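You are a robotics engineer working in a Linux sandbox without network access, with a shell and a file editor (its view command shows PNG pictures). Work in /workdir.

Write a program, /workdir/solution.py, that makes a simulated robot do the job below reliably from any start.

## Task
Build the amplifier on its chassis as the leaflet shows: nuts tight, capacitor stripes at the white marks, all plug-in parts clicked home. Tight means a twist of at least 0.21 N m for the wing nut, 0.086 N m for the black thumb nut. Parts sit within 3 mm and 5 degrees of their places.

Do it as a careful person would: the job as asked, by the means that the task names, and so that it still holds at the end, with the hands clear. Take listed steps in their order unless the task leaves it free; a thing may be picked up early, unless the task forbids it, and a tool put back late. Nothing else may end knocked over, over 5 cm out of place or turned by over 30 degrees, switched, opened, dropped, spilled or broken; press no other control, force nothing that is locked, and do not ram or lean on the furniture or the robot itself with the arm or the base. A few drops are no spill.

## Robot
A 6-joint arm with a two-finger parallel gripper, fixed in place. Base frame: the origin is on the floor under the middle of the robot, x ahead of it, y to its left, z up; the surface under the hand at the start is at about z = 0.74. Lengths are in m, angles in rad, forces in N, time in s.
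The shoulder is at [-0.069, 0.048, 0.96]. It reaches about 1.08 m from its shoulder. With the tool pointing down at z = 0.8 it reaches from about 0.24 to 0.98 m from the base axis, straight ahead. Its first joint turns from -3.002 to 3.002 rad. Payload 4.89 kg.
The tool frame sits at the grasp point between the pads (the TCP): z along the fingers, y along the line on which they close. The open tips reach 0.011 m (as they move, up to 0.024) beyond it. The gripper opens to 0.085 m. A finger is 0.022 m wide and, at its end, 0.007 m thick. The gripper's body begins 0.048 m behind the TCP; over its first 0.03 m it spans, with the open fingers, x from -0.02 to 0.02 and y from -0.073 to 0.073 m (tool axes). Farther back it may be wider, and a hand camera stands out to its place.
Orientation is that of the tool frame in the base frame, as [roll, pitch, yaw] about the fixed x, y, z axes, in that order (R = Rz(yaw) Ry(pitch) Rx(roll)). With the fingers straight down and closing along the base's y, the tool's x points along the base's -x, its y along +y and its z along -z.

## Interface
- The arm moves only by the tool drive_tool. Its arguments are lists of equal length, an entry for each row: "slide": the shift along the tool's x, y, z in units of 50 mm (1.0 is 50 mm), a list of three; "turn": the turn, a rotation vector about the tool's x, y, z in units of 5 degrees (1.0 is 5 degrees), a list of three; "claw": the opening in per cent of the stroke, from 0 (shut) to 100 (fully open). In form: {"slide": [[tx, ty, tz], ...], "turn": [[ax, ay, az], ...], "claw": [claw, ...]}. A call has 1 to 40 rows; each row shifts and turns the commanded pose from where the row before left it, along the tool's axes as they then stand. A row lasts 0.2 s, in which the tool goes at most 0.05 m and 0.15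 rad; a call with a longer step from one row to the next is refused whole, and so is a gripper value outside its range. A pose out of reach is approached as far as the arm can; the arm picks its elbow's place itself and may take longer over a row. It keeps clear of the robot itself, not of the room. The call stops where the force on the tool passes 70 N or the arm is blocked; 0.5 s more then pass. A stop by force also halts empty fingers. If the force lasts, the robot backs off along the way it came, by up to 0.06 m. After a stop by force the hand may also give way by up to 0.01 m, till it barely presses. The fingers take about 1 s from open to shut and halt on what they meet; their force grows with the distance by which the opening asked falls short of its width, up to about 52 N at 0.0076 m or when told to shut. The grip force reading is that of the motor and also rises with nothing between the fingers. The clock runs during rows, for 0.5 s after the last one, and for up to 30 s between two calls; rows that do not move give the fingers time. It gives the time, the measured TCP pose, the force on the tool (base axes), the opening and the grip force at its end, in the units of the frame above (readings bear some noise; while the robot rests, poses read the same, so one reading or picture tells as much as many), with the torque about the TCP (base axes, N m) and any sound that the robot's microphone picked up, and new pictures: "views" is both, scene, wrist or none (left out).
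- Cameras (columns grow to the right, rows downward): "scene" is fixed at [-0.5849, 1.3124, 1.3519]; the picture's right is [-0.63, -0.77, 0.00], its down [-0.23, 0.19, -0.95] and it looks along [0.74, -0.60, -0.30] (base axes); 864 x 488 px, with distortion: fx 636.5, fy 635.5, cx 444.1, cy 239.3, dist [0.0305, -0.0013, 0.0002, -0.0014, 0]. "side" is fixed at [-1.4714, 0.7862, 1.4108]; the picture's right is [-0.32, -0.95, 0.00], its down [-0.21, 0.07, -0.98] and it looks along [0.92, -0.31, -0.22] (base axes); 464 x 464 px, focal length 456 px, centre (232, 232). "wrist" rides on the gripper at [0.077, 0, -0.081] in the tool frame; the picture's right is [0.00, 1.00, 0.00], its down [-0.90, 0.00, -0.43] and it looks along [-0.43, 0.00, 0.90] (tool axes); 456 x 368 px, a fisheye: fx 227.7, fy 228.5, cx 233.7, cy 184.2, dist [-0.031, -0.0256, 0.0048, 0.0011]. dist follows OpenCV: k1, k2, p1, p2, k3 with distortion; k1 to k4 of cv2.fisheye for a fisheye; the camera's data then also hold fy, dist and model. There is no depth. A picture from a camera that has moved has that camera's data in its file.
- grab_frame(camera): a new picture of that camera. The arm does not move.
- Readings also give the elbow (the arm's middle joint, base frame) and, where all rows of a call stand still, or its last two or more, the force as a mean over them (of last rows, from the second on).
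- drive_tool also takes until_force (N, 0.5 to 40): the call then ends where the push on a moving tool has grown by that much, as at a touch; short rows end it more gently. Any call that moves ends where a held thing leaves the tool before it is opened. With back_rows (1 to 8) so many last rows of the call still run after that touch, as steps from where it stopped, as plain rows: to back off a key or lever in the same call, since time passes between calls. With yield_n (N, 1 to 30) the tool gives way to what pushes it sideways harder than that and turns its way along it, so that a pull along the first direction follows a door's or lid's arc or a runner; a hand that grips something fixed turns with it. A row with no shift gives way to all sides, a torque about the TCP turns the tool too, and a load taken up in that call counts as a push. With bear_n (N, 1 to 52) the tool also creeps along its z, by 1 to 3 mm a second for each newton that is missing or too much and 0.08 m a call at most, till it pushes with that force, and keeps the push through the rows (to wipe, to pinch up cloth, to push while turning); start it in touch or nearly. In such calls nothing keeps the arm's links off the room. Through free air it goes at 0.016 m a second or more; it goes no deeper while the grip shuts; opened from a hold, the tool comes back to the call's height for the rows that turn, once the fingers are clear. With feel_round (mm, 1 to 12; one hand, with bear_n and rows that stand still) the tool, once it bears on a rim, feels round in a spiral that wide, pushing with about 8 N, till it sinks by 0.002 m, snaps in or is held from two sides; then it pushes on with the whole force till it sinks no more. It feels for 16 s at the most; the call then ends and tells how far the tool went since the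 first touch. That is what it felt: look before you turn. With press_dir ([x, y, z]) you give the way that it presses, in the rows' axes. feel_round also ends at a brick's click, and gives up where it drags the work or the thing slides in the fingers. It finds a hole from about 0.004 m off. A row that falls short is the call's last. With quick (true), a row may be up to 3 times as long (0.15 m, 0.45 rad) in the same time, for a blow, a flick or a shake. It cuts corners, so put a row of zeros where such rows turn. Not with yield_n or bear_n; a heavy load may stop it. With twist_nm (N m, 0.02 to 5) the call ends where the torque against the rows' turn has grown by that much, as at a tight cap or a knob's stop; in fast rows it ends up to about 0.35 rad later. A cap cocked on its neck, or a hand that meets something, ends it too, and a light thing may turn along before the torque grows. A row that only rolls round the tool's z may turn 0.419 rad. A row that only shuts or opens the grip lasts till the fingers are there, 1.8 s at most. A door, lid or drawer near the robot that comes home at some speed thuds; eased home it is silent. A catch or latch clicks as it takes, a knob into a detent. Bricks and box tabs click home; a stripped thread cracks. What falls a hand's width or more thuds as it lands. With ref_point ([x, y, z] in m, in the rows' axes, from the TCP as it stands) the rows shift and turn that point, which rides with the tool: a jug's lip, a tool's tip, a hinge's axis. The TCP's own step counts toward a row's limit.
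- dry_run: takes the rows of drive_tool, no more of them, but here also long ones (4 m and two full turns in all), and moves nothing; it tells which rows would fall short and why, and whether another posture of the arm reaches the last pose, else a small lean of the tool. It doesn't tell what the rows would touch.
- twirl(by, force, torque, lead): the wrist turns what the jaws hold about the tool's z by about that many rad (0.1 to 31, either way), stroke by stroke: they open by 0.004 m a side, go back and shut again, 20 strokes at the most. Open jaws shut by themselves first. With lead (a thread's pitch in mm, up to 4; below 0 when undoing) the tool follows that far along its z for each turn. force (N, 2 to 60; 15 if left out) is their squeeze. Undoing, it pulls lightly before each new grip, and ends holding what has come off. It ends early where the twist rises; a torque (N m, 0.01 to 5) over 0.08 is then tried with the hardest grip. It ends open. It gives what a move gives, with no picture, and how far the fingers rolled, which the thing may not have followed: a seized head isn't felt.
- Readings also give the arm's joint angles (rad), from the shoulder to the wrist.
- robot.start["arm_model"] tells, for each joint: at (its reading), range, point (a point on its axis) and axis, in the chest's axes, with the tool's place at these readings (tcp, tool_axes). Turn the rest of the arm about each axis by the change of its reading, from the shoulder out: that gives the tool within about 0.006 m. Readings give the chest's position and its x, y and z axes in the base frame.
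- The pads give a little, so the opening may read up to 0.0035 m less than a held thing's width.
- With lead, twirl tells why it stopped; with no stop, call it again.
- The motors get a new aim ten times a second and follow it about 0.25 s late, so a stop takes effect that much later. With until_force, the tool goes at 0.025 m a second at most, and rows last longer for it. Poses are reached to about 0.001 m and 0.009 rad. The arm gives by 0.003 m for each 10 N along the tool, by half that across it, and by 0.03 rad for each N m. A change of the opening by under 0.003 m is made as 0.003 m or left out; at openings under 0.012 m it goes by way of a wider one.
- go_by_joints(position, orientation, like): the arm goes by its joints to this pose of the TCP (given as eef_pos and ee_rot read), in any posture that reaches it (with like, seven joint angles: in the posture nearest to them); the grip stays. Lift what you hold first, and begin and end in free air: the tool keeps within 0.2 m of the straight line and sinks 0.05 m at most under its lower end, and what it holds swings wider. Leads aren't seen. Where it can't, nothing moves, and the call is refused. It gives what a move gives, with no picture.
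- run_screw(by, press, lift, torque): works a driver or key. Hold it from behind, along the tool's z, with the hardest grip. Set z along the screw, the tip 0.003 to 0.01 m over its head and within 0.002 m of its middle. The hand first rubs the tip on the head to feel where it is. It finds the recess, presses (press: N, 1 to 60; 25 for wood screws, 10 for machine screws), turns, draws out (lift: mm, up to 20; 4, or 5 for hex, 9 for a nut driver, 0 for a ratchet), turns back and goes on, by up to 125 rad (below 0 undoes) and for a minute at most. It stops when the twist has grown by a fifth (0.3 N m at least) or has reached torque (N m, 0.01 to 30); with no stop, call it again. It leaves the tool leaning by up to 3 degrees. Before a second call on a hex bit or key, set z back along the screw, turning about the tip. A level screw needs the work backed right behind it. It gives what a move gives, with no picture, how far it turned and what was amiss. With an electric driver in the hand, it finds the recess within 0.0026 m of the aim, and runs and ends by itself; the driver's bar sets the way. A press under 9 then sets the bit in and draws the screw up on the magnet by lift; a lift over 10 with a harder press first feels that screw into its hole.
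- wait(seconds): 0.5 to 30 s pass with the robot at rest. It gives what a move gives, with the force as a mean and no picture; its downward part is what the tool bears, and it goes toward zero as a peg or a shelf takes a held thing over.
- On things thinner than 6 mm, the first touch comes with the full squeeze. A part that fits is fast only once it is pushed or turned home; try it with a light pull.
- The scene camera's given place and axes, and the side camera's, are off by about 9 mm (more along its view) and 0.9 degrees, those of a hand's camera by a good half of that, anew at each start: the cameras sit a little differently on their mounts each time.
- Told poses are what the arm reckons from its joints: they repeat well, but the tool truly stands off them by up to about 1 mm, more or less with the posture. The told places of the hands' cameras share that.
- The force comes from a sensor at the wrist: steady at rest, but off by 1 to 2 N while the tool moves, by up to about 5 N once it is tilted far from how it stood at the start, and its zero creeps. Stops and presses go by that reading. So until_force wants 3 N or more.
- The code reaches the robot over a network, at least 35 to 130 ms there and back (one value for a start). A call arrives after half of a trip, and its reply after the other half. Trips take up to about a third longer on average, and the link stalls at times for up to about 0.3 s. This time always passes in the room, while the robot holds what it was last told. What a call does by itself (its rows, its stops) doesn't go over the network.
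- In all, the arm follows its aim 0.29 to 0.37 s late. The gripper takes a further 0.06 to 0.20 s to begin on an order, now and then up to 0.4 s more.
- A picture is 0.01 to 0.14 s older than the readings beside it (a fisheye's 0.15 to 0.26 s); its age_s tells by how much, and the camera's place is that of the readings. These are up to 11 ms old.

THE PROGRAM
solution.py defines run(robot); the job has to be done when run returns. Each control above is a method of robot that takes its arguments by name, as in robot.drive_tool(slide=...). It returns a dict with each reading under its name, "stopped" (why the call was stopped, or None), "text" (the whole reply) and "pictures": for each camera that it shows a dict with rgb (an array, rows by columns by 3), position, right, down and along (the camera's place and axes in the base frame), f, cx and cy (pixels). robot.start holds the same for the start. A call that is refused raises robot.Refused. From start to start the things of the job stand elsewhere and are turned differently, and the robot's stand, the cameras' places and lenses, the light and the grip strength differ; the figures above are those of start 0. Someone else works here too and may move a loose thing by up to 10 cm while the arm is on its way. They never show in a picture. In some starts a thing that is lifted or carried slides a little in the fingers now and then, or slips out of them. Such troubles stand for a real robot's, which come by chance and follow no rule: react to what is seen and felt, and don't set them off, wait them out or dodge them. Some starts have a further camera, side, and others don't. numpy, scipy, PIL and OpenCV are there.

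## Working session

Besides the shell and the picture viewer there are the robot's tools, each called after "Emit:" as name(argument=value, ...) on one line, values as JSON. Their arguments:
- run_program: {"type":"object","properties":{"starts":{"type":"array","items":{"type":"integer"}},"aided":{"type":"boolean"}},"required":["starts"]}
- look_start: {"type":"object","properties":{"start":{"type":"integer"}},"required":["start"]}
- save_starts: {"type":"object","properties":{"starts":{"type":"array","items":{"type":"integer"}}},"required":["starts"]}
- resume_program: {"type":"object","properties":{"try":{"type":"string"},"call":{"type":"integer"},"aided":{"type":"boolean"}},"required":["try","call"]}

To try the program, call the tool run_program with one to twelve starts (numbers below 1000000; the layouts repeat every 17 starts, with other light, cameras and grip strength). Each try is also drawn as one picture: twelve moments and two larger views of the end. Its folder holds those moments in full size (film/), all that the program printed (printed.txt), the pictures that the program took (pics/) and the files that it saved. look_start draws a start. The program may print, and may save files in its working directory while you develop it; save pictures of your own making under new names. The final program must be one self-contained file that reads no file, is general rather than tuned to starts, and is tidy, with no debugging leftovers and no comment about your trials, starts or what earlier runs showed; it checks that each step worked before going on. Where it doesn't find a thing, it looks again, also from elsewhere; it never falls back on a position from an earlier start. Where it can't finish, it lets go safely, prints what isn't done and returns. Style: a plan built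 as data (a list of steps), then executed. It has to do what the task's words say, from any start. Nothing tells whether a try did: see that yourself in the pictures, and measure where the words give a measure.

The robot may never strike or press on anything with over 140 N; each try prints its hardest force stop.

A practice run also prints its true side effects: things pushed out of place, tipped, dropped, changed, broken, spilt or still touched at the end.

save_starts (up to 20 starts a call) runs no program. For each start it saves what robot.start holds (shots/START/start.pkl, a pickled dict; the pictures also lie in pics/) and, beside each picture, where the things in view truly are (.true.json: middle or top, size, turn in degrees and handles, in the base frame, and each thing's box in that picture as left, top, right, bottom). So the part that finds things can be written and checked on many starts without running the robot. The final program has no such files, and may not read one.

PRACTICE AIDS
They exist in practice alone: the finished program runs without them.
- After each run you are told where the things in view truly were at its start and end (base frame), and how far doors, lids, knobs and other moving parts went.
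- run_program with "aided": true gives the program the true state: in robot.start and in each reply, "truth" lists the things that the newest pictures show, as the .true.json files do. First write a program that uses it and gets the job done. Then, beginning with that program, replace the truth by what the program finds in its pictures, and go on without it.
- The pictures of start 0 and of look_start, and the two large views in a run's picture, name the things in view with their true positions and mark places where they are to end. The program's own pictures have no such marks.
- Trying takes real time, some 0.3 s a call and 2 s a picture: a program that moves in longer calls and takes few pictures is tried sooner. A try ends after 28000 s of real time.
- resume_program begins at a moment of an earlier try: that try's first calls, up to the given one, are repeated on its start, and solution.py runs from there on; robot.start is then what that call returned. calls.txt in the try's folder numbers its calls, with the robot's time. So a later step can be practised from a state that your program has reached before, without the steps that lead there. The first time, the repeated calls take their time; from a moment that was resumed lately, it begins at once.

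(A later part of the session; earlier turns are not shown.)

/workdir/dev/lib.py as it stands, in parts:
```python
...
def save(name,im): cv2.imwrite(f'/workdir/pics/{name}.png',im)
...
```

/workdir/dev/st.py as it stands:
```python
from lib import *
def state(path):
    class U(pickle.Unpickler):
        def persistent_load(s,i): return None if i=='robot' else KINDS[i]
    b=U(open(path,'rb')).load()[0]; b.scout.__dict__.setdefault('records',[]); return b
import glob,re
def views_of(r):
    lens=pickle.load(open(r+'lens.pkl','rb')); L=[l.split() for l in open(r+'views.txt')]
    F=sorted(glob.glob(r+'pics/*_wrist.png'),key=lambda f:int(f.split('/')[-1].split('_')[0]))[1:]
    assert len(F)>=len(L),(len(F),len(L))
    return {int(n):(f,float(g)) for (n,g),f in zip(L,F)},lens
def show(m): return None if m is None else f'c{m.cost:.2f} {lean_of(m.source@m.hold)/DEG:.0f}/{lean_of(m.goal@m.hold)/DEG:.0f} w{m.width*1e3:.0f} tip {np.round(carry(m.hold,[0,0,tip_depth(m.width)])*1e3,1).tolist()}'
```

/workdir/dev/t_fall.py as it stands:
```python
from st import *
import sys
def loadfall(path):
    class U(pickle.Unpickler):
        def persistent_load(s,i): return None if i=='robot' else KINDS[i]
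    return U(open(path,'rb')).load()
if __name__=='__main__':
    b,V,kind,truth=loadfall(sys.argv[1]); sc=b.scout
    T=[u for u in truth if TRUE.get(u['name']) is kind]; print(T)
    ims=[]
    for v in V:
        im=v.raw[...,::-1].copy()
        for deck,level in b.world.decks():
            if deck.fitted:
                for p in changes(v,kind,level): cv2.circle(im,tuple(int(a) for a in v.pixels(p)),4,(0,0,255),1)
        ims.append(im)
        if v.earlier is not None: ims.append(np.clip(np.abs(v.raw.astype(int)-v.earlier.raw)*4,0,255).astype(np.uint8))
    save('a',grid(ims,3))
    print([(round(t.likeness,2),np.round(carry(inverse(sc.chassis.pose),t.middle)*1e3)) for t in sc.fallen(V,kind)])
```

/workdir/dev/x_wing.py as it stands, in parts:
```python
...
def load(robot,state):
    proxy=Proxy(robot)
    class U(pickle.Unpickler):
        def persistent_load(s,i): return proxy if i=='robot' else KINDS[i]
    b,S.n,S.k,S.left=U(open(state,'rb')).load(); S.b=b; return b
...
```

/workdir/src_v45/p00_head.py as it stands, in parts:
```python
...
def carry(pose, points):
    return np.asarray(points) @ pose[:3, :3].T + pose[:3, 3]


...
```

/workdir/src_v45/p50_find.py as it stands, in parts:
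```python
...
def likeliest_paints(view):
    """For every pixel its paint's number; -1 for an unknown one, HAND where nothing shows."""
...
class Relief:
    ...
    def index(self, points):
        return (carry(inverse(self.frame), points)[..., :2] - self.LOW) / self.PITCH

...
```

```bash
cd /workdir && cp -r src src_v46 && for s in 82 85 86; do echo "=== $s"; grep -E "==|!!|examine|enter|take" runs/048_start$s/log.txt | tail -32 | cut -c1-190; done
```

```text
=== 82
988 !! Setback: there is no room to grip the thumb nut.
989 == front thumb nut clock 1971 real 1947
1000  examine thumb nut->thumb nut merit 0.85 at [138.4, 83.0, 10.0] moved [-3.1, 10.5, 0.0] z [-0.0, 0.0, 1.0]  
1000 !! Setback: there is no room to grip the thumb nut.
1001 == front thumb nut clock 2035 real 2108
1011  enter 3 views thumb nut [(0.27, [37.9, 99.5, 7.6])] 1s
1011  examine thumb nut->thumb nut merit 0.72 at [128.4, 71.6, 10.0] moved [-15.1, -1.0, -0.0] z [0.0, 0.0, 1.0] DOUBT 
1017  examine thumb nut->thumb nut merit 0.83 at [29.4, 82.7, 10.0] moved [-17.9, -5.9, 2.4] z [-0.0, 0.0, 1.0]  
1017  take cost -0.43 lean 0/0 w16 tip [0.0, 0.0, 9.5]
1023 !! Setback: the fingers met something over the thumb nut.
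1024 == front thumb nut clock 2104 real 2161
1034  enter 3 views thumb nut [] 0s
1034  examine thumb nut->thumb nut merit 0.47 at [20.8, 59.5, 10.0] moved [-20.8, -13.5, -0.0] z [0.0, 0.0, -1.0] DOUBT 
1052  enter 9 views thumb nut [(0.46, [-552.7, 82.6, 7.6])] 2s
1058  enter 3 views thumb nut [(0.32, [-551.9, 77.5, 7.6])] 1s
1058  examine thumb nut->thumb nut merit 0.52 at [-542.4, 84.6, 7.6] moved [8.8, -5.9, 0.0] z [1.0, 0.0, 0.0] DOUBT 
1064  enter 3 views thumb nut [] 0s
1064  examine thumb nut->thumb nut merit 0.27 at [-551.9, 77.5, 7.6] moved [0.0, 0.0, 0.0] z [1.0, 0.0, 0.0] DOUBT 
1064  enter 9 views thumb nut [(0.35, [-424.9, 456.0, 7.6])] 1s
1070  enter 3 views thumb nut [] 0s
1070  examine thumb nut->wing nut merit 0.34 at [-425.8, 454.5, 6.1] moved [-1.7, -0.4, -1.5] z [-0.3, 1.0, -0.0] DOUBT 
1118  enter 24 views thumb nut [(0.29, [-554.9, 85.1, 7.6])] 6s
1125  enter 3 views thumb nut [] 1s
1125  examine thumb nut->thumb nut merit 0.11 at [-554.9, 85.1, 7.6] moved [0.0, 0.0, 0.0] z [1.0, 0.0, 0.0] DOUBT 
1125  enter 24 views thumb nut [(0.27, [-489.9, 218.8, 7.6])] 3s
1131  enter 3 views thumb nut [] 0s
1131  examine thumb nut->thumb nut merit 0.24 at [-489.9, 218.8, 7.6] moved [0.0, 0.0, 0.0] z [1.0, 0.0, 0.0] DOUBT 
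1137  enter 3 views thumb nut [] 0s
1137  examine thumb nut->thumb nut merit 0.68 at [-546.8, 83.7, 7.6] moved [-3.8, 2.6, 0.0] z [1.0, 0.0, 0.0] DOUBT 
1137  take cost 0.59 lean 30/60 w16 tip [0.1, 0.0, 14.3]
1145 !! Setback: the fingers did not close on the thumb nut.
1147 !! left: 13 front thumb nut real 2362
=== 85
407  take cost -0.38 lean 30/60 w16 tip [-1.5, 0.0, 11.1]
435  examine thumb nut->thumb nut merit 1.37 at [-160.6, -164.2, 10.0] moved [0.1, 0.2, -0.1] z [-0.0, -0.0, 1.0]  | true thumb nut d[-0.7, 1.0, 0.1] tilt 0
435  take cost -1.00 lean 0/0 w16 tip [0.0, 0.0, 3.5]
678 == front thumb nut clock 1269 real 1467
688  enter 3 views thumb nut [(0.66, [-417.1, 17.6, 7.6])] 0s
688  examine thumb nut->thumb nut merit 0.59 at [-561.6, 94.7, 7.6] moved [-6.1, 0.7, 0.0] z [1.0, 0.0, 0.0] DOUBT 
694  examine thumb nut->thumb nut merit 1.20 at [-418.8, 14.7, 7.6] moved [-3.2, -0.9, 0.0] z [1.0, 0.0, 0.0]  | true thumb nut d[-0.8, 0.8, -0.3] tilt 90
694  take cost 0.79 lean 21/15 w16 tip [-0.6, -0.0, 22.4]
722  examine thumb nut->thumb nut merit 1.04 at [-225.8, -115.4, 7.6] moved [-1.3, 0.7, 0.2] z [1.0, 0.0, -0.0]  | true thumb nut d[-0.2, 0.6, 0.7] tilt 90
722  take cost -0.39 lean 30/60 w16 tip [-1.5, -0.0, 11.1]
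750  examine thumb nut->thumb nut merit 1.28 at [-225.6, -114.9, 10.0] moved [-0.5, 0.6, 0.5] z [-0.0, -0.0, 1.0]  | true thumb nut d[-0.6, 0.9, 0.1] tilt 0
750  take cost -1.00 lean 0/0 w16 tip [0.0, 0.0, 3.5]
861 == back fuse clock 1636 real 1891
871  examine fuse->fuse merit 0.97 at [436.9, -59.3, 13.1] moved [-0.6, 0.6, -0.0] z [1.0, -0.0, 0.0]  | true amic fuse d[-0.1, 1.0, 0.2] tilt 14
871  take cost -0.43 lean 0/0 w32 tip [-1.0, 0.0, 16.0]
881 !! Setback: the arm stopped: TEST DROP: the held thing left the tool.
882 == back fuse clock 1684 real 1924
898  examine fuse->fuse merit 0.72 at [-7.2, -136.7, 9.0] moved [7.9, -3.1, 1.3] z [1.0, -0.0, -0.0]  | true fier card d[13.5, 3.0, 2.1] tilt 90
898 !! Setback: there is no room to grip the fuse.
899 == back fuse clock 1731 real 1957
905  examine fuse->fuse merit 0.89 at [-13.0, -135.8, 8.2] moved [-3.5, 4.7, -0.8] z [-1.0, -0.0, 0.0]  | true fier card d[10.1, 7.7, 1.3] tilt 90
905 !! Setback: there is no room to grip the fuse.
906 == back fuse clock 1761 real 1977
913  examine fuse->fuse merit 0.52 at [-10.6, -137.6, 3.1] moved [0.4, -2.9, -5.1] z [1.0, 0.0, 0.0]  | true fier card d[10.5, 4.8, -3.8] tilt 90
913 !! Setback: there is no room to grip the fuse.
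914 == back fuse clock 1788 real 1998
921  examine fuse->fuse merit 0.56 at [-12.6, -141.2, 3.1] moved [-4.0, -1.2, 0.0] z [1.0, 0.0, 0.0]  | true fier card d[6.5, 3.6, -3.8] tilt 90
921 !! Setback: there is no room to grip the fuse.
922 == back fuse clock 1818 real 2019
930  examine fuse->fuse merit 0.82 at [-13.0, -143.4, 3.1] moved [-1.8, -1.3, -0.0] z [1.0, 0.0, 0.0]  | true fier card d[4.7, 2.3, -3.8] tilt 90
930 !! Setback: there is no room to grip the fuse.
932 !! left: 12 back fuse real 2042
=== 86
1351  enter 3 views capacitor [] 1s
1351  examine capacitor->capacitor merit -0.18 at [-691.1, -23.5, 12.5] moved [0.0, 0.0, 0.0] z [1.0, 0.0, 0.0] DOUBT 
1369  enter 9 views capacitor [] 2s
1369  enter 9 views capacitor [] 0s
1417  enter 24 views capacitor [] 6s
1417  enter 24 views capacitor [] 2s
1424  enter 3 views capacitor [(0.27, [-549.7, 95.6, 20.1])] 1s
1424  examine capacitor->capacitor merit -0.11 at [-691.1, -23.5, 12.5] moved [0.0, 0.0, 0.0] z [1.0, 0.0, 0.0] DOUBT 
1424 !! Setback: no capacitor is to be seen.
1425 == front capacitor clock 2658 real 2781
1435  enter 3 views capacitor [] 1s
1435  examine capacitor->capacitor merit -0.19 at [-549.7, 95.6, 20.1] moved [0.0, 0.0, 0.0] z [0.0, 0.0, -1.0] DOUBT 
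1453  enter 9 views capacitor [] 2s
1453  enter 9 views capacitor [] 1s
1501  enter 24 views capacitor [] 6s
1501  enter 24 views capacitor [] 2s
1508  enter 3 views capacitor [] 1s
1508  examine capacitor->capacitor merit -0.15 at [-549.7, 95.6, 20.1] moved [0.0, 0.0, 0.0] z [0.0, 0.0, -1.0] DOUBT 
1508 !! Setback: no capacitor is to be seen.
1509 == front capacitor clock 2813 real 2882
1531  enter 9 views capacitor [] 2s
1531  enter 9 views capacitor [] 1s
1579  enter 24 views capacitor [] 5s
1579  enter 24 views capacitor [] 2s
1579 !! Setback: no capacitor is to be seen.
1580 == front capacitor clock 2932 real 2957
1602  enter 9 views capacitor [] 2s
1602  enter 9 views capacitor [] 1s
1650  enter 24 views capacitor [] 6s
1650  enter 24 views capacitor [] 2s
1650 !! Setback: no capacitor is to be seen.
1652 !! left: 7 front capacitor real 3032
```

```bash
cd /workdir && cat dev/lib.py dev/t_ex.py dev/t_loc.py; ls shots | head -40; ls shots/0 shots/0/pics 2>/dev/null
```

```text
"""loads the source parts into one namespace"""
import glob as _g, pickle, sys, os, time, json
for _f in sorted(_g.glob('/workdir/src/p*.py')):
    exec(compile(open(_f).read(),_f,'exec'))
np.set_printoptions(precision=4,suppress=True,linewidth=170)
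def loadv(f,lens,gap=0.085):
    d=pickle.load(open(f,'rb')); v=View(d['pic'],lens,d.get('gap',gap)); v.d=d; v.name=os.path.basename(f)[:-4]; return v
def grid(T,k):
    T=list(T); h=max(t.shape[0] for t in T); w=max(t.shape[1] for t in T)
    T=[np.pad(t,((0,h-t.shape[0]),(0,w-t.shape[1]),(0,0))) for t in T]
    while len(T)%k: T.append(T[0]*0)
    return np.vstack([np.hstack(T[i:i+k]) for i in range(0,len(T),k)])
def overlay(v,solids,pose,around=(),size=420,gamma=.75,box=None,label=None,dots=True):
    e=Edges(v,solids,pose,around,spacing=1.3)
    px=e.pixels if len(e.pixels) else v.pixels(place_of(pose))[None]
    c=(px.min(0)+px.max(0))/2; h=(px.max(0)-px.min(0)).max()/2+10
    if box is not None: c,h=box
    k=size/(2*h); M=np.array([[k,0,size/2-k*c[0]],[0,k,size/2-k*c[1]]])
    im=cv2.warpAffine(v.raw[...,::-1].copy(),M,(size,size),flags=cv2.INTER_CUBIC)
    im=(255*(im/255.)**gamma).astype(np.uint8)
    if len(e.pixels) and dots:
        s=e.support(np.zeros(len(e.pixels)))
        for p,q in zip(e.pixels,s):
            cv2.circle(im,tuple(int(a) for a in np.rint((M@np.r_[p,1])*8)),6,(0,255,0) if q>.2 else (0,255,255) if q>-.2 else (255,0,255),-1,cv2.LINE_AA,3)
    cv2.putText(im,f'{label or getattr(v,"name","")} {e.score():.2f}',(3,14),0,.5,(255,255,255),1,cv2.LINE_AA)
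    return im
def save(name,im): cv2.imwrite(f'/workdir/pics/{name}.png',im)
def fitdims(build,dims,views,pose,lens,fixed=(),cam=False,posedof=(1,1,0,0,0,1),iters=((2,4),(1,3),(1,2),(1,2)),perview=0.0003,around=(),sig=2.0):
    """dims: dict of mm values. Fits dims, pose and optionally the mount."""
    names=[k for k in dims if k not in fixed]; dims=dict(dims); nv=len(views); off=np.zeros((nv,3))
    for scale,reach in iters:
        S=build(**dims); E=[];J=[]
        pert=[build(**{**dims,k:dims[k]+1e-4}) for k in names]
        for vi,v in enumerate(views):
            P=shift(*off[vi])@pose
            e=Edges(v,S,P,around,scale=scale,reach=reach,spacing=3.137); 
            if not len(e.points): continue
            C=inverse(v.pose)@P; eye=carry(inverse(P),v.eye); cols=[]
            for Sp in pert:
                pts=np.vstack([s.edges(eye,e.step)[0] for s in Sp if s.sharp])
                if len(pts)!=len(e.all_points): cols.append(np.zeros(len(e.points))); continue
                cols.append(((v.project(carry(C,pts[e.kept]))-e.pixels)*e.across).sum(1)/1e-4)
            for a in np.eye(6): cols.append(e.predicted(inverse(v.pose)@turned_about(shift(*a[:3]*1e-6)@P,place_of(P),a[3:]*1e-6))/1e-6)
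            for a in np.eye(6): cols.append(e.predicted(inverse(v.pose@nudge(a*1e-6))@P)/1e-6)
            B=np.zeros((len(e.points),3*nv))
            for k in range(3): B[:,3*vi+k]=cols[len(names)+k]
            E.append(e); J.append(np.c_[np.array(cols).T,B])
        lee=np.r_[np.full(len(names),sig),np.array(posedof)*[.01,.01,.01,.1,.1,.1]+1e-9,(np.array([.005]*3+[.02]*3) if cam else np.full(6,1e-9)),np.full(3*nv,perview+1e-9)]
        x=np.zeros(len(lee)); JJ=np.vstack(J); x0=np.r_[np.zeros(len(names)+12),off.ravel()]
        for slack in (2,1.2,.8,.5,.4,.4):
            F=[e.matches(j@x,slack) for e,j in zip(E,J)]
            r=(np.concatenate([f[0] for f in F])-JJ@x); w=np.concatenate([f[1] for f in F])/(1+(r/slack/scale)**2)/(.6*scale)**2
            N=JJ.T@(JJ*w[:,None])+np.diag(lee**-2.); x=x+np.linalg.solve(N,JJ.T@(w*r)-(x+x0)/lee**2)
        n=len(names)
        for k,d in zip(names,x): dims[k]+=d
        pose=turned_about(shift(*x[n:n+3])@pose,place_of(pose)+x[n:n+3],x[n+3:n+6]); lens.error=lens.error@nudge(x[n+6:n+12]); off+=x[n+12:].reshape(-1,3)
    sd=np.sqrt(np.diag(np.linalg.inv(N)))
    print('rms',np.sqrt((w*r*r).sum()/w.sum()).round(3),'score',np.mean([e.score() for e in E]).round(2),'pose',as_six(pose),'mount',as_six(lens.error),'off sd mm',off.std(0)*1000)
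    print(', '.join(f'{k}={dims[k]:.2f}'+(f'(±{s:.1f})' if s>.15 else '') for k,s in zip(names,sd)))
    return dims,pose,off
def ortho(v,pose,hx,hy,res,z=0):
    Xg,Yg=np.meshgrid(np.arange(-hx,hx,res),-np.arange(-hy,hy,res)-res*0)
    m=v.pixels(carry(pose,np.stack([Xg,Yg,Xg*0+z],-1))).astype(np.float32)
    return cv2.remap(v.raw[...,::-1].copy(),m[...,0],m[...,1],cv2.INTER_CUBIC)
def G(d): return type('o',(),d)
def loadp(f,lens,gap=0.085):
    d=json.load(open(f[:-4]+'.json')); d['rgb']=cv2.imread(f)[...,::-1].copy(); v=View(d,lens,gap); v.name=f.split('/')[-3][-7:]+'/'+f.split('/')[-1][:3]; return v
def survey(s):
    r=f'/workdir/data/{s}/'; lens=Lens(); C,lens.error=pickle.load(open(r+'cal.pkl','rb'))
    return C,[loadv(f,lens) for f in sorted(_g.glob(r+'sv*.pkl'))],[loadv(f,lens) for f in sorted(_g.glob(r+'cal?.pkl'))],pickle.load(open(r+'truth.pkl','rb'))
TRUE={'rubber pad':PAD,'ring transformer':RING,'clamp disc':DISC,'green main board':BOARD,'wing nut':WING_NUT,'black thumb nut':THUMB_NUT,'yellow fuse cover':COVER,'blue relay':RELAY,'striped capacitor':CAPACITOR,'red amplifier card':CARD,'blue control board':CONTROL,'grey ribbed knob':GREY_KNOB,'orange ribbed knob':ORANGE_KNOB,'white ceramic fuse':FUSE}
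KINDS={k.name:k for k in list(globals().values()) if isinstance(k,Kind)}
def world_of(s):
    "world from the truth-seeded poses"
    C,V,K,truth=survey(s); V=V+K[:1]; w=World(); R=Relief(V,C); w.things=[Thing(CHASSIS,C,True),Thing(LEAFLET,R.leaflet())]
    w.things+=[Thing(KINDS[n],P) for n,P in pickle.load(open('/workdir/dev/poses.pkl','rb'))[s] if n!='disc rest']
    F=sightings(V,CARD_RACK,.74,lambda p:length(p-carry(C,[.24,-.05,0]))<.06); w.things.append(Thing(CARD_RACK,F[0][1]))
    for t in w.things: R.leave_out(t.kind,t.pose,.012 if t.kind not in (PAD,DISC) else .02)
    w.take_relief(R); return w,C
def kin(s=0): return Kinematics(pickle.load(open(f'/workdir/shots/{s}/start.pkl','rb')))
def render(v,scene,c,h,size=420):
    k=2*h/size; px=c+k*(np.mgrid[:size,:size].T-size/2)
    _,paint,face,normal=trace([*scene,(finger_solids(v.gap),v.tool)],v.eye,v.rays(px.reshape(-1,2)))
    im=(shaded(paint,normal)*(.85+.15*normal[:,:1])).reshape(size,size,3)[...,::-1]
    real=cv2.remap(v.raw[...,::-1].copy(),px[...,0].astype('f'),px[...,1].astype('f'),cv2.INTER_CUBIC)
    g=lambda a:(255*(np.clip(a,0,255)/255.)**.75).astype(np.uint8)
    return g(real),g(im)
def closeset(s):
    r=f'/workdir/data/c{s}/'; lens=Lens(); lens.error,T,frame,heights,bench=pickle.load(open(r+'world.pkl','rb'))
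    w=World(); w.things=[Thing(KINDS[n],P,n=='chassis',l) for n,P,l in T]
    V={i:[loadv(f,lens) for f in sorted(_g.glob(r+f'*_t{i:02d}.pkl'))] for i in range(len(T))}
    return w,V,pickle.load(open(r+'truth.pkl','rb')),[loadv(f,lens) for f in sorted(_g.glob(r+'*_sv.pkl'))]
def truth_at(truth,p,r=.012):
    t=min(truth,key=lambda t:length((np.array(t['centre'])-p)[:2])); return t if length((np.array(t['centre'])-p)[:2])<r else None
from t_fall import *
ims=[]
for a in sys.argv[1:]:
    r,n=a.split(':'); b,V,t,p0,truth=loadfall(glob.glob(f'/workdir/runs/*_start{r}/ex{int(n):04d}.pkl')[-1])
    print(a,t.pose[2,:3].round(2))
    ims+=[overlay(v,t.kind.solids,t.pose,b.world.scene(t.middle,[t]),size=230,dots=d,label=a) for d in (False,True) for v in (V*3)[:3]]
save('a',grid(ims,6))
from t_fall import *
for a in sys.argv[1:]:
    r,n=a.split(':'); b,V,t,p0,truth=loadfall(glob.glob(f'/workdir/runs/*_start{r}/ex{int(n):04d}.pkl')[-1])
    t.pose=p0; t0=time.time(); b.scout.locate(t,V[:1]); b.scout.locate(t,V)
    u=[u for u in truth if TRUE.get(u['name']) is t.kind]
    C=b.scout.chassis.pose; bases={CHASSIS:C,BOARD:C@PLAN[4].seat}; bases[CONTROL]=bases[BOARD]@PLAN[15].seat
    step=next(s for s in PLAN if s.kind is t.kind); goal=above(bases[step.base]@step.seat,step.rest*MM); t1=time.time()
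    for stops in (0,1,2) if t.kind is BOARD else (1,2,0):
        m=b.planner.route(t,goal,(0,step.lean),stops)
        if m: break
    print(a,t.kind.name,f'{t.merit:.2f}',t.pose[2,:3].round(2),[(((t.middle-x['centre'])*1e3).round(1).tolist(),x['tilt']) for x in u][:1],stops,show(m) if m else ('OUT',show(b.planner.way_out(t))),f'{t1-t0:.0f}s {time.time()-t1:.0f}s',flush=True)
0
1
10
11
12
13
14
15
16
2
3
4
5
6
7
8
9
shots/0:
pics
start.pkl

shots/0/pics:
000_scene.json
000_scene.png
000_scene.true.json
000_side.json
000_side.png
000_side.true.json
000_wrist.json
000_wrist.png
000_wrist.true.json
```

```bash
cd /workdir && grep -E "stock|==|!!|examine|enter|take" runs/048_start82/log.txt | grep -n -A26 "== front thumb" | head -40 | cut -c1-200; grep stock runs/048_start82/log.txt | cut -c1-600; echo; grep -E "stock|==|!!|examine|enter|take" runs/048_start86/log.txt | grep -A14 "== back capac" | head -24 | cut -c1-200;  grep stock runs/048_start86/log.txt | cut -c1-600; grep -E "FALL" runs/048_start85/log.txt
```

```text
24:631 == front thumb nut clock 1103 real 1322
25-653  enter 9 views thumb nut [(0.46, [-552.8, 82.6, 7.6])] 2s
26-659  enter 3 views thumb nut [(0.37, [-526.5, 108.6, 7.6])] 1s
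27-659  examine thumb nut->thumb nut merit 0.40 at [-552.8, 82.6, 7.6] moved [0.0, 0.0, 0.0] z [1.0, 0.0, 0.0] DOUBT 
28-665  enter 3 views thumb nut [(0.29, [-545.7, 66.6, 7.6])] 0s
29-665  examine thumb nut->thumb nut merit 0.24 at [-526.5, 108.6, 7.6] moved [0.0, 0.0, 0.0] z [1.0, 0.0, 0.0] DOUBT 
30-665  enter 9 views thumb nut [] 0s
31-671  enter 3 views thumb nut [(0.34, [-556.8, 104.3, 7.6])] 1s
32-671  examine thumb nut->thumb nut merit 0.38 at [-545.7, 66.6, 7.6] moved [0.0, 0.0, 0.0] z [1.0, 0.0, 0.0] DOUBT 
33-677  enter 3 views thumb nut [] 0s
34-677  examine thumb nut->thumb nut merit 0.28 at [-556.8, 104.3, 7.6] moved [0.0, 0.0, 0.0] z [1.0, 0.0, 0.0] DOUBT 
35-684  examine orange knob->orange knob merit 1.38 at [538.3, 173.1, 7.4] moved [-0.4, -0.3, -0.0] z [0.0, -0.0, 1.0]  
36-691  examine grey knob->grey knob merit 1.33 at [467.0, -269.7, 7.4] moved [0.3, 0.2, 0.0] z [0.0, 0.0, 1.0]  | true bbed knob d[-0.4, 0.6, -0.7] tilt 0
37-697  examine grey knob->grey knob merit 1.34 at [177.9, -134.1, 7.4] moved [-0.9, 0.4, 0.0] z [-0.0, -0.0, 1.0]  | true bbed knob d[-0.1, 0.9, -0.7] tilt 0
38-703  examine fuse->fuse merit 0.88 at [468.0, -26.9, 13.1] moved [-0.4, -0.2, -0.0] z [1.0, -0.0, -0.0]  | true amic fuse d[-0.1, 0.6, -0.0] tilt 14
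39-709  examine relay->relay merit 1.32 at [-314.1, 61.5, 6.4] moved [-0.2, 0.3, -0.0] z [-0.0, 1.0, 0.0]  | true lue relay d[-0.8, 1.0, 0.3] tilt 90
40-715  examine fuse->fuse merit 0.94 at [483.6, -55.0, 13.1] moved [-0.0, 0.1, 0.0] z [1.0, 0.0, 0.0]  | true amic fuse d[-0.9, 0.7, -0.0] tilt 14
41-764  enter 24 views thumb nut [(0.33, [-568.4, 88.3, 7.6])] 5s
42-771  enter 3 views thumb nut [] 0s
43-771  examine thumb nut->thumb nut merit 0.32 at [-568.4, 88.3, 7.6] moved [0.0, 0.0, 0.0] z [1.0, 0.0, 0.0] DOUBT 
44-771  enter 24 views thumb nut [(0.28, [-542.5, 85.2, 7.6])] 1s
45-777  enter 3 views thumb nut [(0.28, [-526.4, 73.7, 7.6])] 0s
46-777  examine thumb nut->thumb nut merit 0.13 at [-542.5, 85.2, 7.6] moved [0.0, 0.0, 0.0] z [1.0, 0.0, 0.0] DOUBT 
47-783  enter 3 views thumb nut [] 1s
48-783  examine thumb nut->thumb nut merit -0.20 at [-526.4, 73.7, 7.6] moved [0.0, 0.0, 0.0] z [1.0, 0.0, 0.0] DOUBT 
49-789  enter 3 views thumb nut [(0.36, [-640.2, -24.4, 7.6])] 0s
50-789  examine thumb nut->thumb nut merit 0.39 at [-552.8, 82.6, 7.6] moved [0.0, 0.0, 0.0] z [1.0, 0.0, 0.0] DOUBT 
--
52:790 == front thumb nut clock 1508 real 1597
53-801  enter 3 views thumb nut [(0.45, [-548.5, 103.7, 7.6])] 1s
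54-801  examine thumb nut->thumb nut merit 0.08 at [-640.2, -24.4, 7.6] moved [0.0, 0.0, 0.0] z [1.0, 0.0, 0.0] DOUBT 
55-807  enter 3 views thumb nut [(0.3, [-691.0, -45.8, 7.6])] 0s
56-807  examine thumb nut->thumb nut merit 0.65 at [-557.5, 83.6, 10.0] moved [-20.6, -7.8, 2.4] z [-0.0, 0.0, -1.0] DOUBT 
57-813  enter 3 views thumb nut [(0.45, [-544.6, 100.4, 7.6])] 1s
58-813  examine thumb nut->thumb nut merit -0.09 at [-691.0, -45.8, 7.6] moved [0.0, 0.0, 0.0] z [1.0, 0.0, 0.0] DOUBT 
59-819  enter 3 views thumb nut [] 0s
60-819  examine thumb nut->thumb nut merit 0.61 at [-555.2, 83.5, 10.0] moved [-19.4, -4.5, 2.4] z [0.0, -0.0, -1.0] DOUBT 
61-837  enter 9 views thumb nut [(0.47, [694.2, -107.4, 10.0])] 2s
62-837  examine thumb nut->thumb nut merit 0.00 at [694.2, -107.4, 10.0] moved [0.0, 0.0, 0.0] z [0.0, 0.0, 1.0] DOUBT 
63-837  enter 9 views thumb nut [(0.33, [180.9, 454.5, 7.6])] 0s
35 stock 119 s level -0.1 mount [-2.5, 0.7, 0.0, -10.2, 4.9, 4.1] [('chassis', 1.0), ('leaflet', 1.0), ('main bo', 0.49), ('rubber ', 0.66), ('clamp d', 0.54), ('ring tr', 0.61), ('fuse co', 0.64), ('control', 0.31), ('amplifi', 0.56), ('amplifi', 0.48), ('capacit', 0.59), ('capacit', 0.54), ('card ra', 0.61), ('orange ', 0.72), ('grey kn', 0.67), ('grey kn', 0.67), ('thumb n', 0.63), ('fuse', 0.57), ('relay', 0.56), ('thumb n', 0.54), ('wing nu', 0.54), ('fuse', 0.53), ('stand o', 1.0)]

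1062 == back capacitor clock 1917 real 2231
1072  enter 3 views capacitor [(0.45, [342.0, -65.2, 12.5])] 1s
1072  examine capacitor->capacitor merit -0.95 at [302.5, 20.3, 12.5] moved [0.0, 0.0, 0.0] z [1.0, 0.0, 0.0] DOUBT 
1078  enter 3 views capacitor [(0.36, [436.1, -23.7, 12.5])] 1s
1078  examine capacitor->capacitor merit 0.33 at [341.1, -64.8, 12.6] moved [-16.7, -22.2, 0.1] z [1.0, -0.1, 0.0] DOUBT | true capacitor d[-0.7, -0.4, 0.1] tilt 90
1084  enter 3 views capacitor [] 1s
1084  examine capacitor->capacitor merit 0.50 at [341.9, -65.1, 12.5] moved [-0.0, 0.2, -0.0] z [-0.2, -1.0, 0.0] DOUBT | true capacitor d[-0.4, -1.2, -0.0] tilt 90
1090  enter 3 views capacitor [(0.42, [435.2, -12.3, 20.1])] 1s
1090  examine capacitor->capacitor merit 0.50 at [433.6, -25.1, 12.5] moved [-2.7, 0.8, -0.0] z [-0.8, 0.6, 0.0] DOUBT | true capacitor d[-0.1, 0.3, 1.0] tilt 90
1096  examine capacitor->capacitor merit 0.56 at [434.0, -25.2, 12.5] moved [-10.0, -8.3, -7.6] z [1.0, 0.0, 0.0]  | true capacitor d[0.0, -0.1, 1.0] tilt 90
1096  take cost 1.23 lean 33/60 w24 tip [0.1, -0.0, 15.8]
1099 !! Setback: the capacitor does not lie as it did.
1100 == back capacitor clock 2026 real 2305
1110  examine capacitor->capacitor merit 0.60 at [433.6, -25.2, 12.5] moved [-0.3, 0.1, 0.0] z [-0.7, 0.7, 0.0]  | true capacitor d[-0.2, 0.2, 1.0] tilt 90
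1110  take cost 1.25 lean 33/60 w24 tip [-0.1, 0.1, 15.8]
1138  examine capacitor->capacitor merit 1.10 at [269.0, -165.5, 20.1] moved [-1.8, -0.2, 0.7] z [0.0, -0.0, 1.0]  | true capacitor d[-0.8, -0.8, 0.6] tilt 0 dyaw 0.1
1138  take cost -0.85 lean 0/0 w24 tip [0.0, 0.0, 10.0]
1169 == front capacitor clock 2171 real 2453
1192  enter 9 views capacitor [] 2s
1192  enter 9 views capacitor [] 1s
1240  enter 24 views capacitor [(0.31, [-549.3, 88.4, 20.1])] 7s
1246  enter 3 views capacitor [] 1s
1246  examine capacitor->capacitor merit -0.17 at [-549.3, 88.4, 20.1] moved [0.0, 0.0, 0.0] z [0.0, 0.0, -1.0] DOUBT 
1246  enter 24 views capacitor [] 3s
35 stock 125 s level 0.5 mount [2.4, 1.0, -6.6, 3.8, -0.7, 6.0] [('chassis', 1.0), ('leaflet', 1.0), ('main bo', 0.51), ('rubber ', 0.66), ('clamp d', 0.61), ('ring tr', 0.59), ('fuse co', 0.66), ('control', 0.45), ('amplifi', 0.51), ('amplifi', 0.46), ('capacit', 0.64), ('capacit', 0.56), ('card ra', 0.59), ('orange ', 0.74), ('thumb n', 0.64), ('grey kn', 0.64), ('grey kn', 0.64), ('thumb n', 0.63), ('relay', 0.57), ('fuse', 0.57), ('fuse', 0.56), ('wing nu', 0.55), ('stand o', 1.0)]
892   FALL at [-19.6, -25.3, 108.0] truly [([169.3, -1.7, 13.9], 128), ([437.2, -28.1, 12.9], 15)]
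```

```bash
cd /workdir && python - <<'E'
import json,glob,collections
names=collections.defaultdict(list)
for s in range(17):
    seen={}
    for f in glob.glob(f'shots/{s}/pics/*.true.json'):
        d=json.load(open(f)); d=d if isinstance(d,list) else d.get('things',d)
        for u in d: seen[(u['name'],tuple(round(x,2) for x in u.get('centre',u.get('top',[0,0,0]))))]=u
    for (n,c),u in seen.items(): names[n].append((s,u.get('size')))
for n,l in names.items(): print(n,len(l),l[0])
E
```

```text
rubber pad 17 (0, [0.056, 0.056, 0.004])
ring transformer 17 (0, [0.058, 0.058, 0.03])
clamp disc 17 (0, [0.048, 0.048, 0.004])
green main board 17 (0, [0.21, 0.14, 0.026])
wing nut 17 (0, [0.032, 0.012, 0.016])
black thumb nut 34 (0, [0.016, 0.016, 0.02])
yellow fuse cover 17 (0, [0.045, 0.045, 0.019])
blue relay 17 (0, [0.029, 0.013, 0.027])
striped capacitor 34 (0, [0.025, 0.025, 0.04])
red amplifier card 34 (0, [0.015, 0.05, 0.044])
blue control board 17 (0, [0.08, 0.03, 0.031])
grey ribbed knob 26 (0, [0.016, 0.016, 0.016])
white ceramic fuse 6 (1, [0.032, 0.006, 0.006])
disc rest 1 (11, [0.06, 0.14, 0.02])
scrap tray 1 (11, [0.13, 0.105, 0.022])
```

```bash
cd /workdir/dev && cat t_relief.py t_fall.py; ls ../runs/048_start82 | head -20; python - <<'E'
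from st import *
r='/workdir/runs/048_start82/'
b=state(r+sorted(f for f in os.listdir(r) if f.startswith('st0'))[0])
V=b.scout.stock
R=b.world.relief
h=cv2.applyColorMap(np.uint8(np.clip(R.heights*1700,0,255)),cv2.COLORMAP_JET); h[~R.bench]=0
for t in b.world.things:
    cv2.polylines(h,[cv2.convexHull(np.int32(np.rint(R.index(carry(t.pose,t.kind.corners)))))],True,(255,255,255),1)
h=cv2.resize(h[::-1],None,fx=2.6,fy=2.6,interpolation=cv2.INTER_NEAREST)
def pv(v):
    p=likeliest_paints(v); im=v.raw[...,::-1].copy(); im[p==BENCH]=im[p==BENCH]*0.5+np.array([0,100,0]); return im
save('a',np.vstack([np.hstack([V[-1].raw[...,::-1],pv(V[-1])])[:,:910],h[:,:910]]))
E
```

```text
from st import *
ims=[]
for r in sorted(glob.glob('/workdir/runs/048*/')):
    sts=sorted(glob.glob(r+'st*.pkl'))
    if not sts: continue
    b=state(sts[0]); R=Relief(b.scout.stock,b.scout.chassis.pose)
    print(r[-3:-1],[(t.kind.name[:4],int(R.at(R.heights,t.middle)*1e3+.5),round(float(t.likeness),2)) for t in b.world.things if t.kind in SMALL or t.kind is CAPACITOR])
    im=cv2.applyColorMap(np.uint8(np.clip(R.heights/.12,0,1)*255),cv2.COLORMAP_JET); im[~R.bench]=0
    for t in b.world.things: cv2.circle(im,tuple(int(a) for a in R.index(t.middle)),1,(255,255,255),-1)
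    ims.append(cv2.putText(im[::-1].copy(),r[-3:-1],(5,15),0,.5,(255,255,255)))
save('a',grid(ims,3))
from st import *
import sys
def loadfall(path):
    class U(pickle.Unpickler):
        def persistent_load(s,i): return None if i=='robot' else KINDS[i]
    return U(open(path,'rb')).load()
if __name__=='__main__':
    b,V,kind,truth=loadfall(sys.argv[1]); sc=b.scout
    T=[u for u in truth if TRUE.get(u['name']) is kind]; print(T)
    ims=[]
    for v in V:
        im=v.raw[...,::-1].copy()
        for deck,level in b.world.decks():
            if deck.fitted:
                for p in changes(v,kind,level): cv2.circle(im,tuple(int(a) for a in v.pixels(p)),4,(0,0,255),1)
        ims.append(im)
        if v.earlier is not None: ims.append(np.clip(np.abs(v.raw.astype(int)-v.earlier.raw)*4,0,255).astype(np.uint8))
    save('a',grid(ims,3))
    print([(round(t.likeness,2),np.round(carry(inverse(sc.chassis.pose),t.middle)*1e3)) for t in sc.fallen(V,kind)])
calls.txt
film
film.png
lens.pkl
log.txt
o0045_exrubberpad.jpg
o0058_holdrubberpad.jpg
o0059_base.jpg
o0099_exringtransformer.jpg
o0112_holdringtransformer.jpg
o0113_base.jpg
o0149_exclampdisc.jpg
o0162_holdclampdisc.jpg
o0163_base.jpg
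o0186_exwingnut.jpg
o0214_exwingnut.jpg
o0226_holdwingnut.jpg
o0227_base.jpg
o0324_exmainboard.jpg
o0337_holdmainboard.jpg
```

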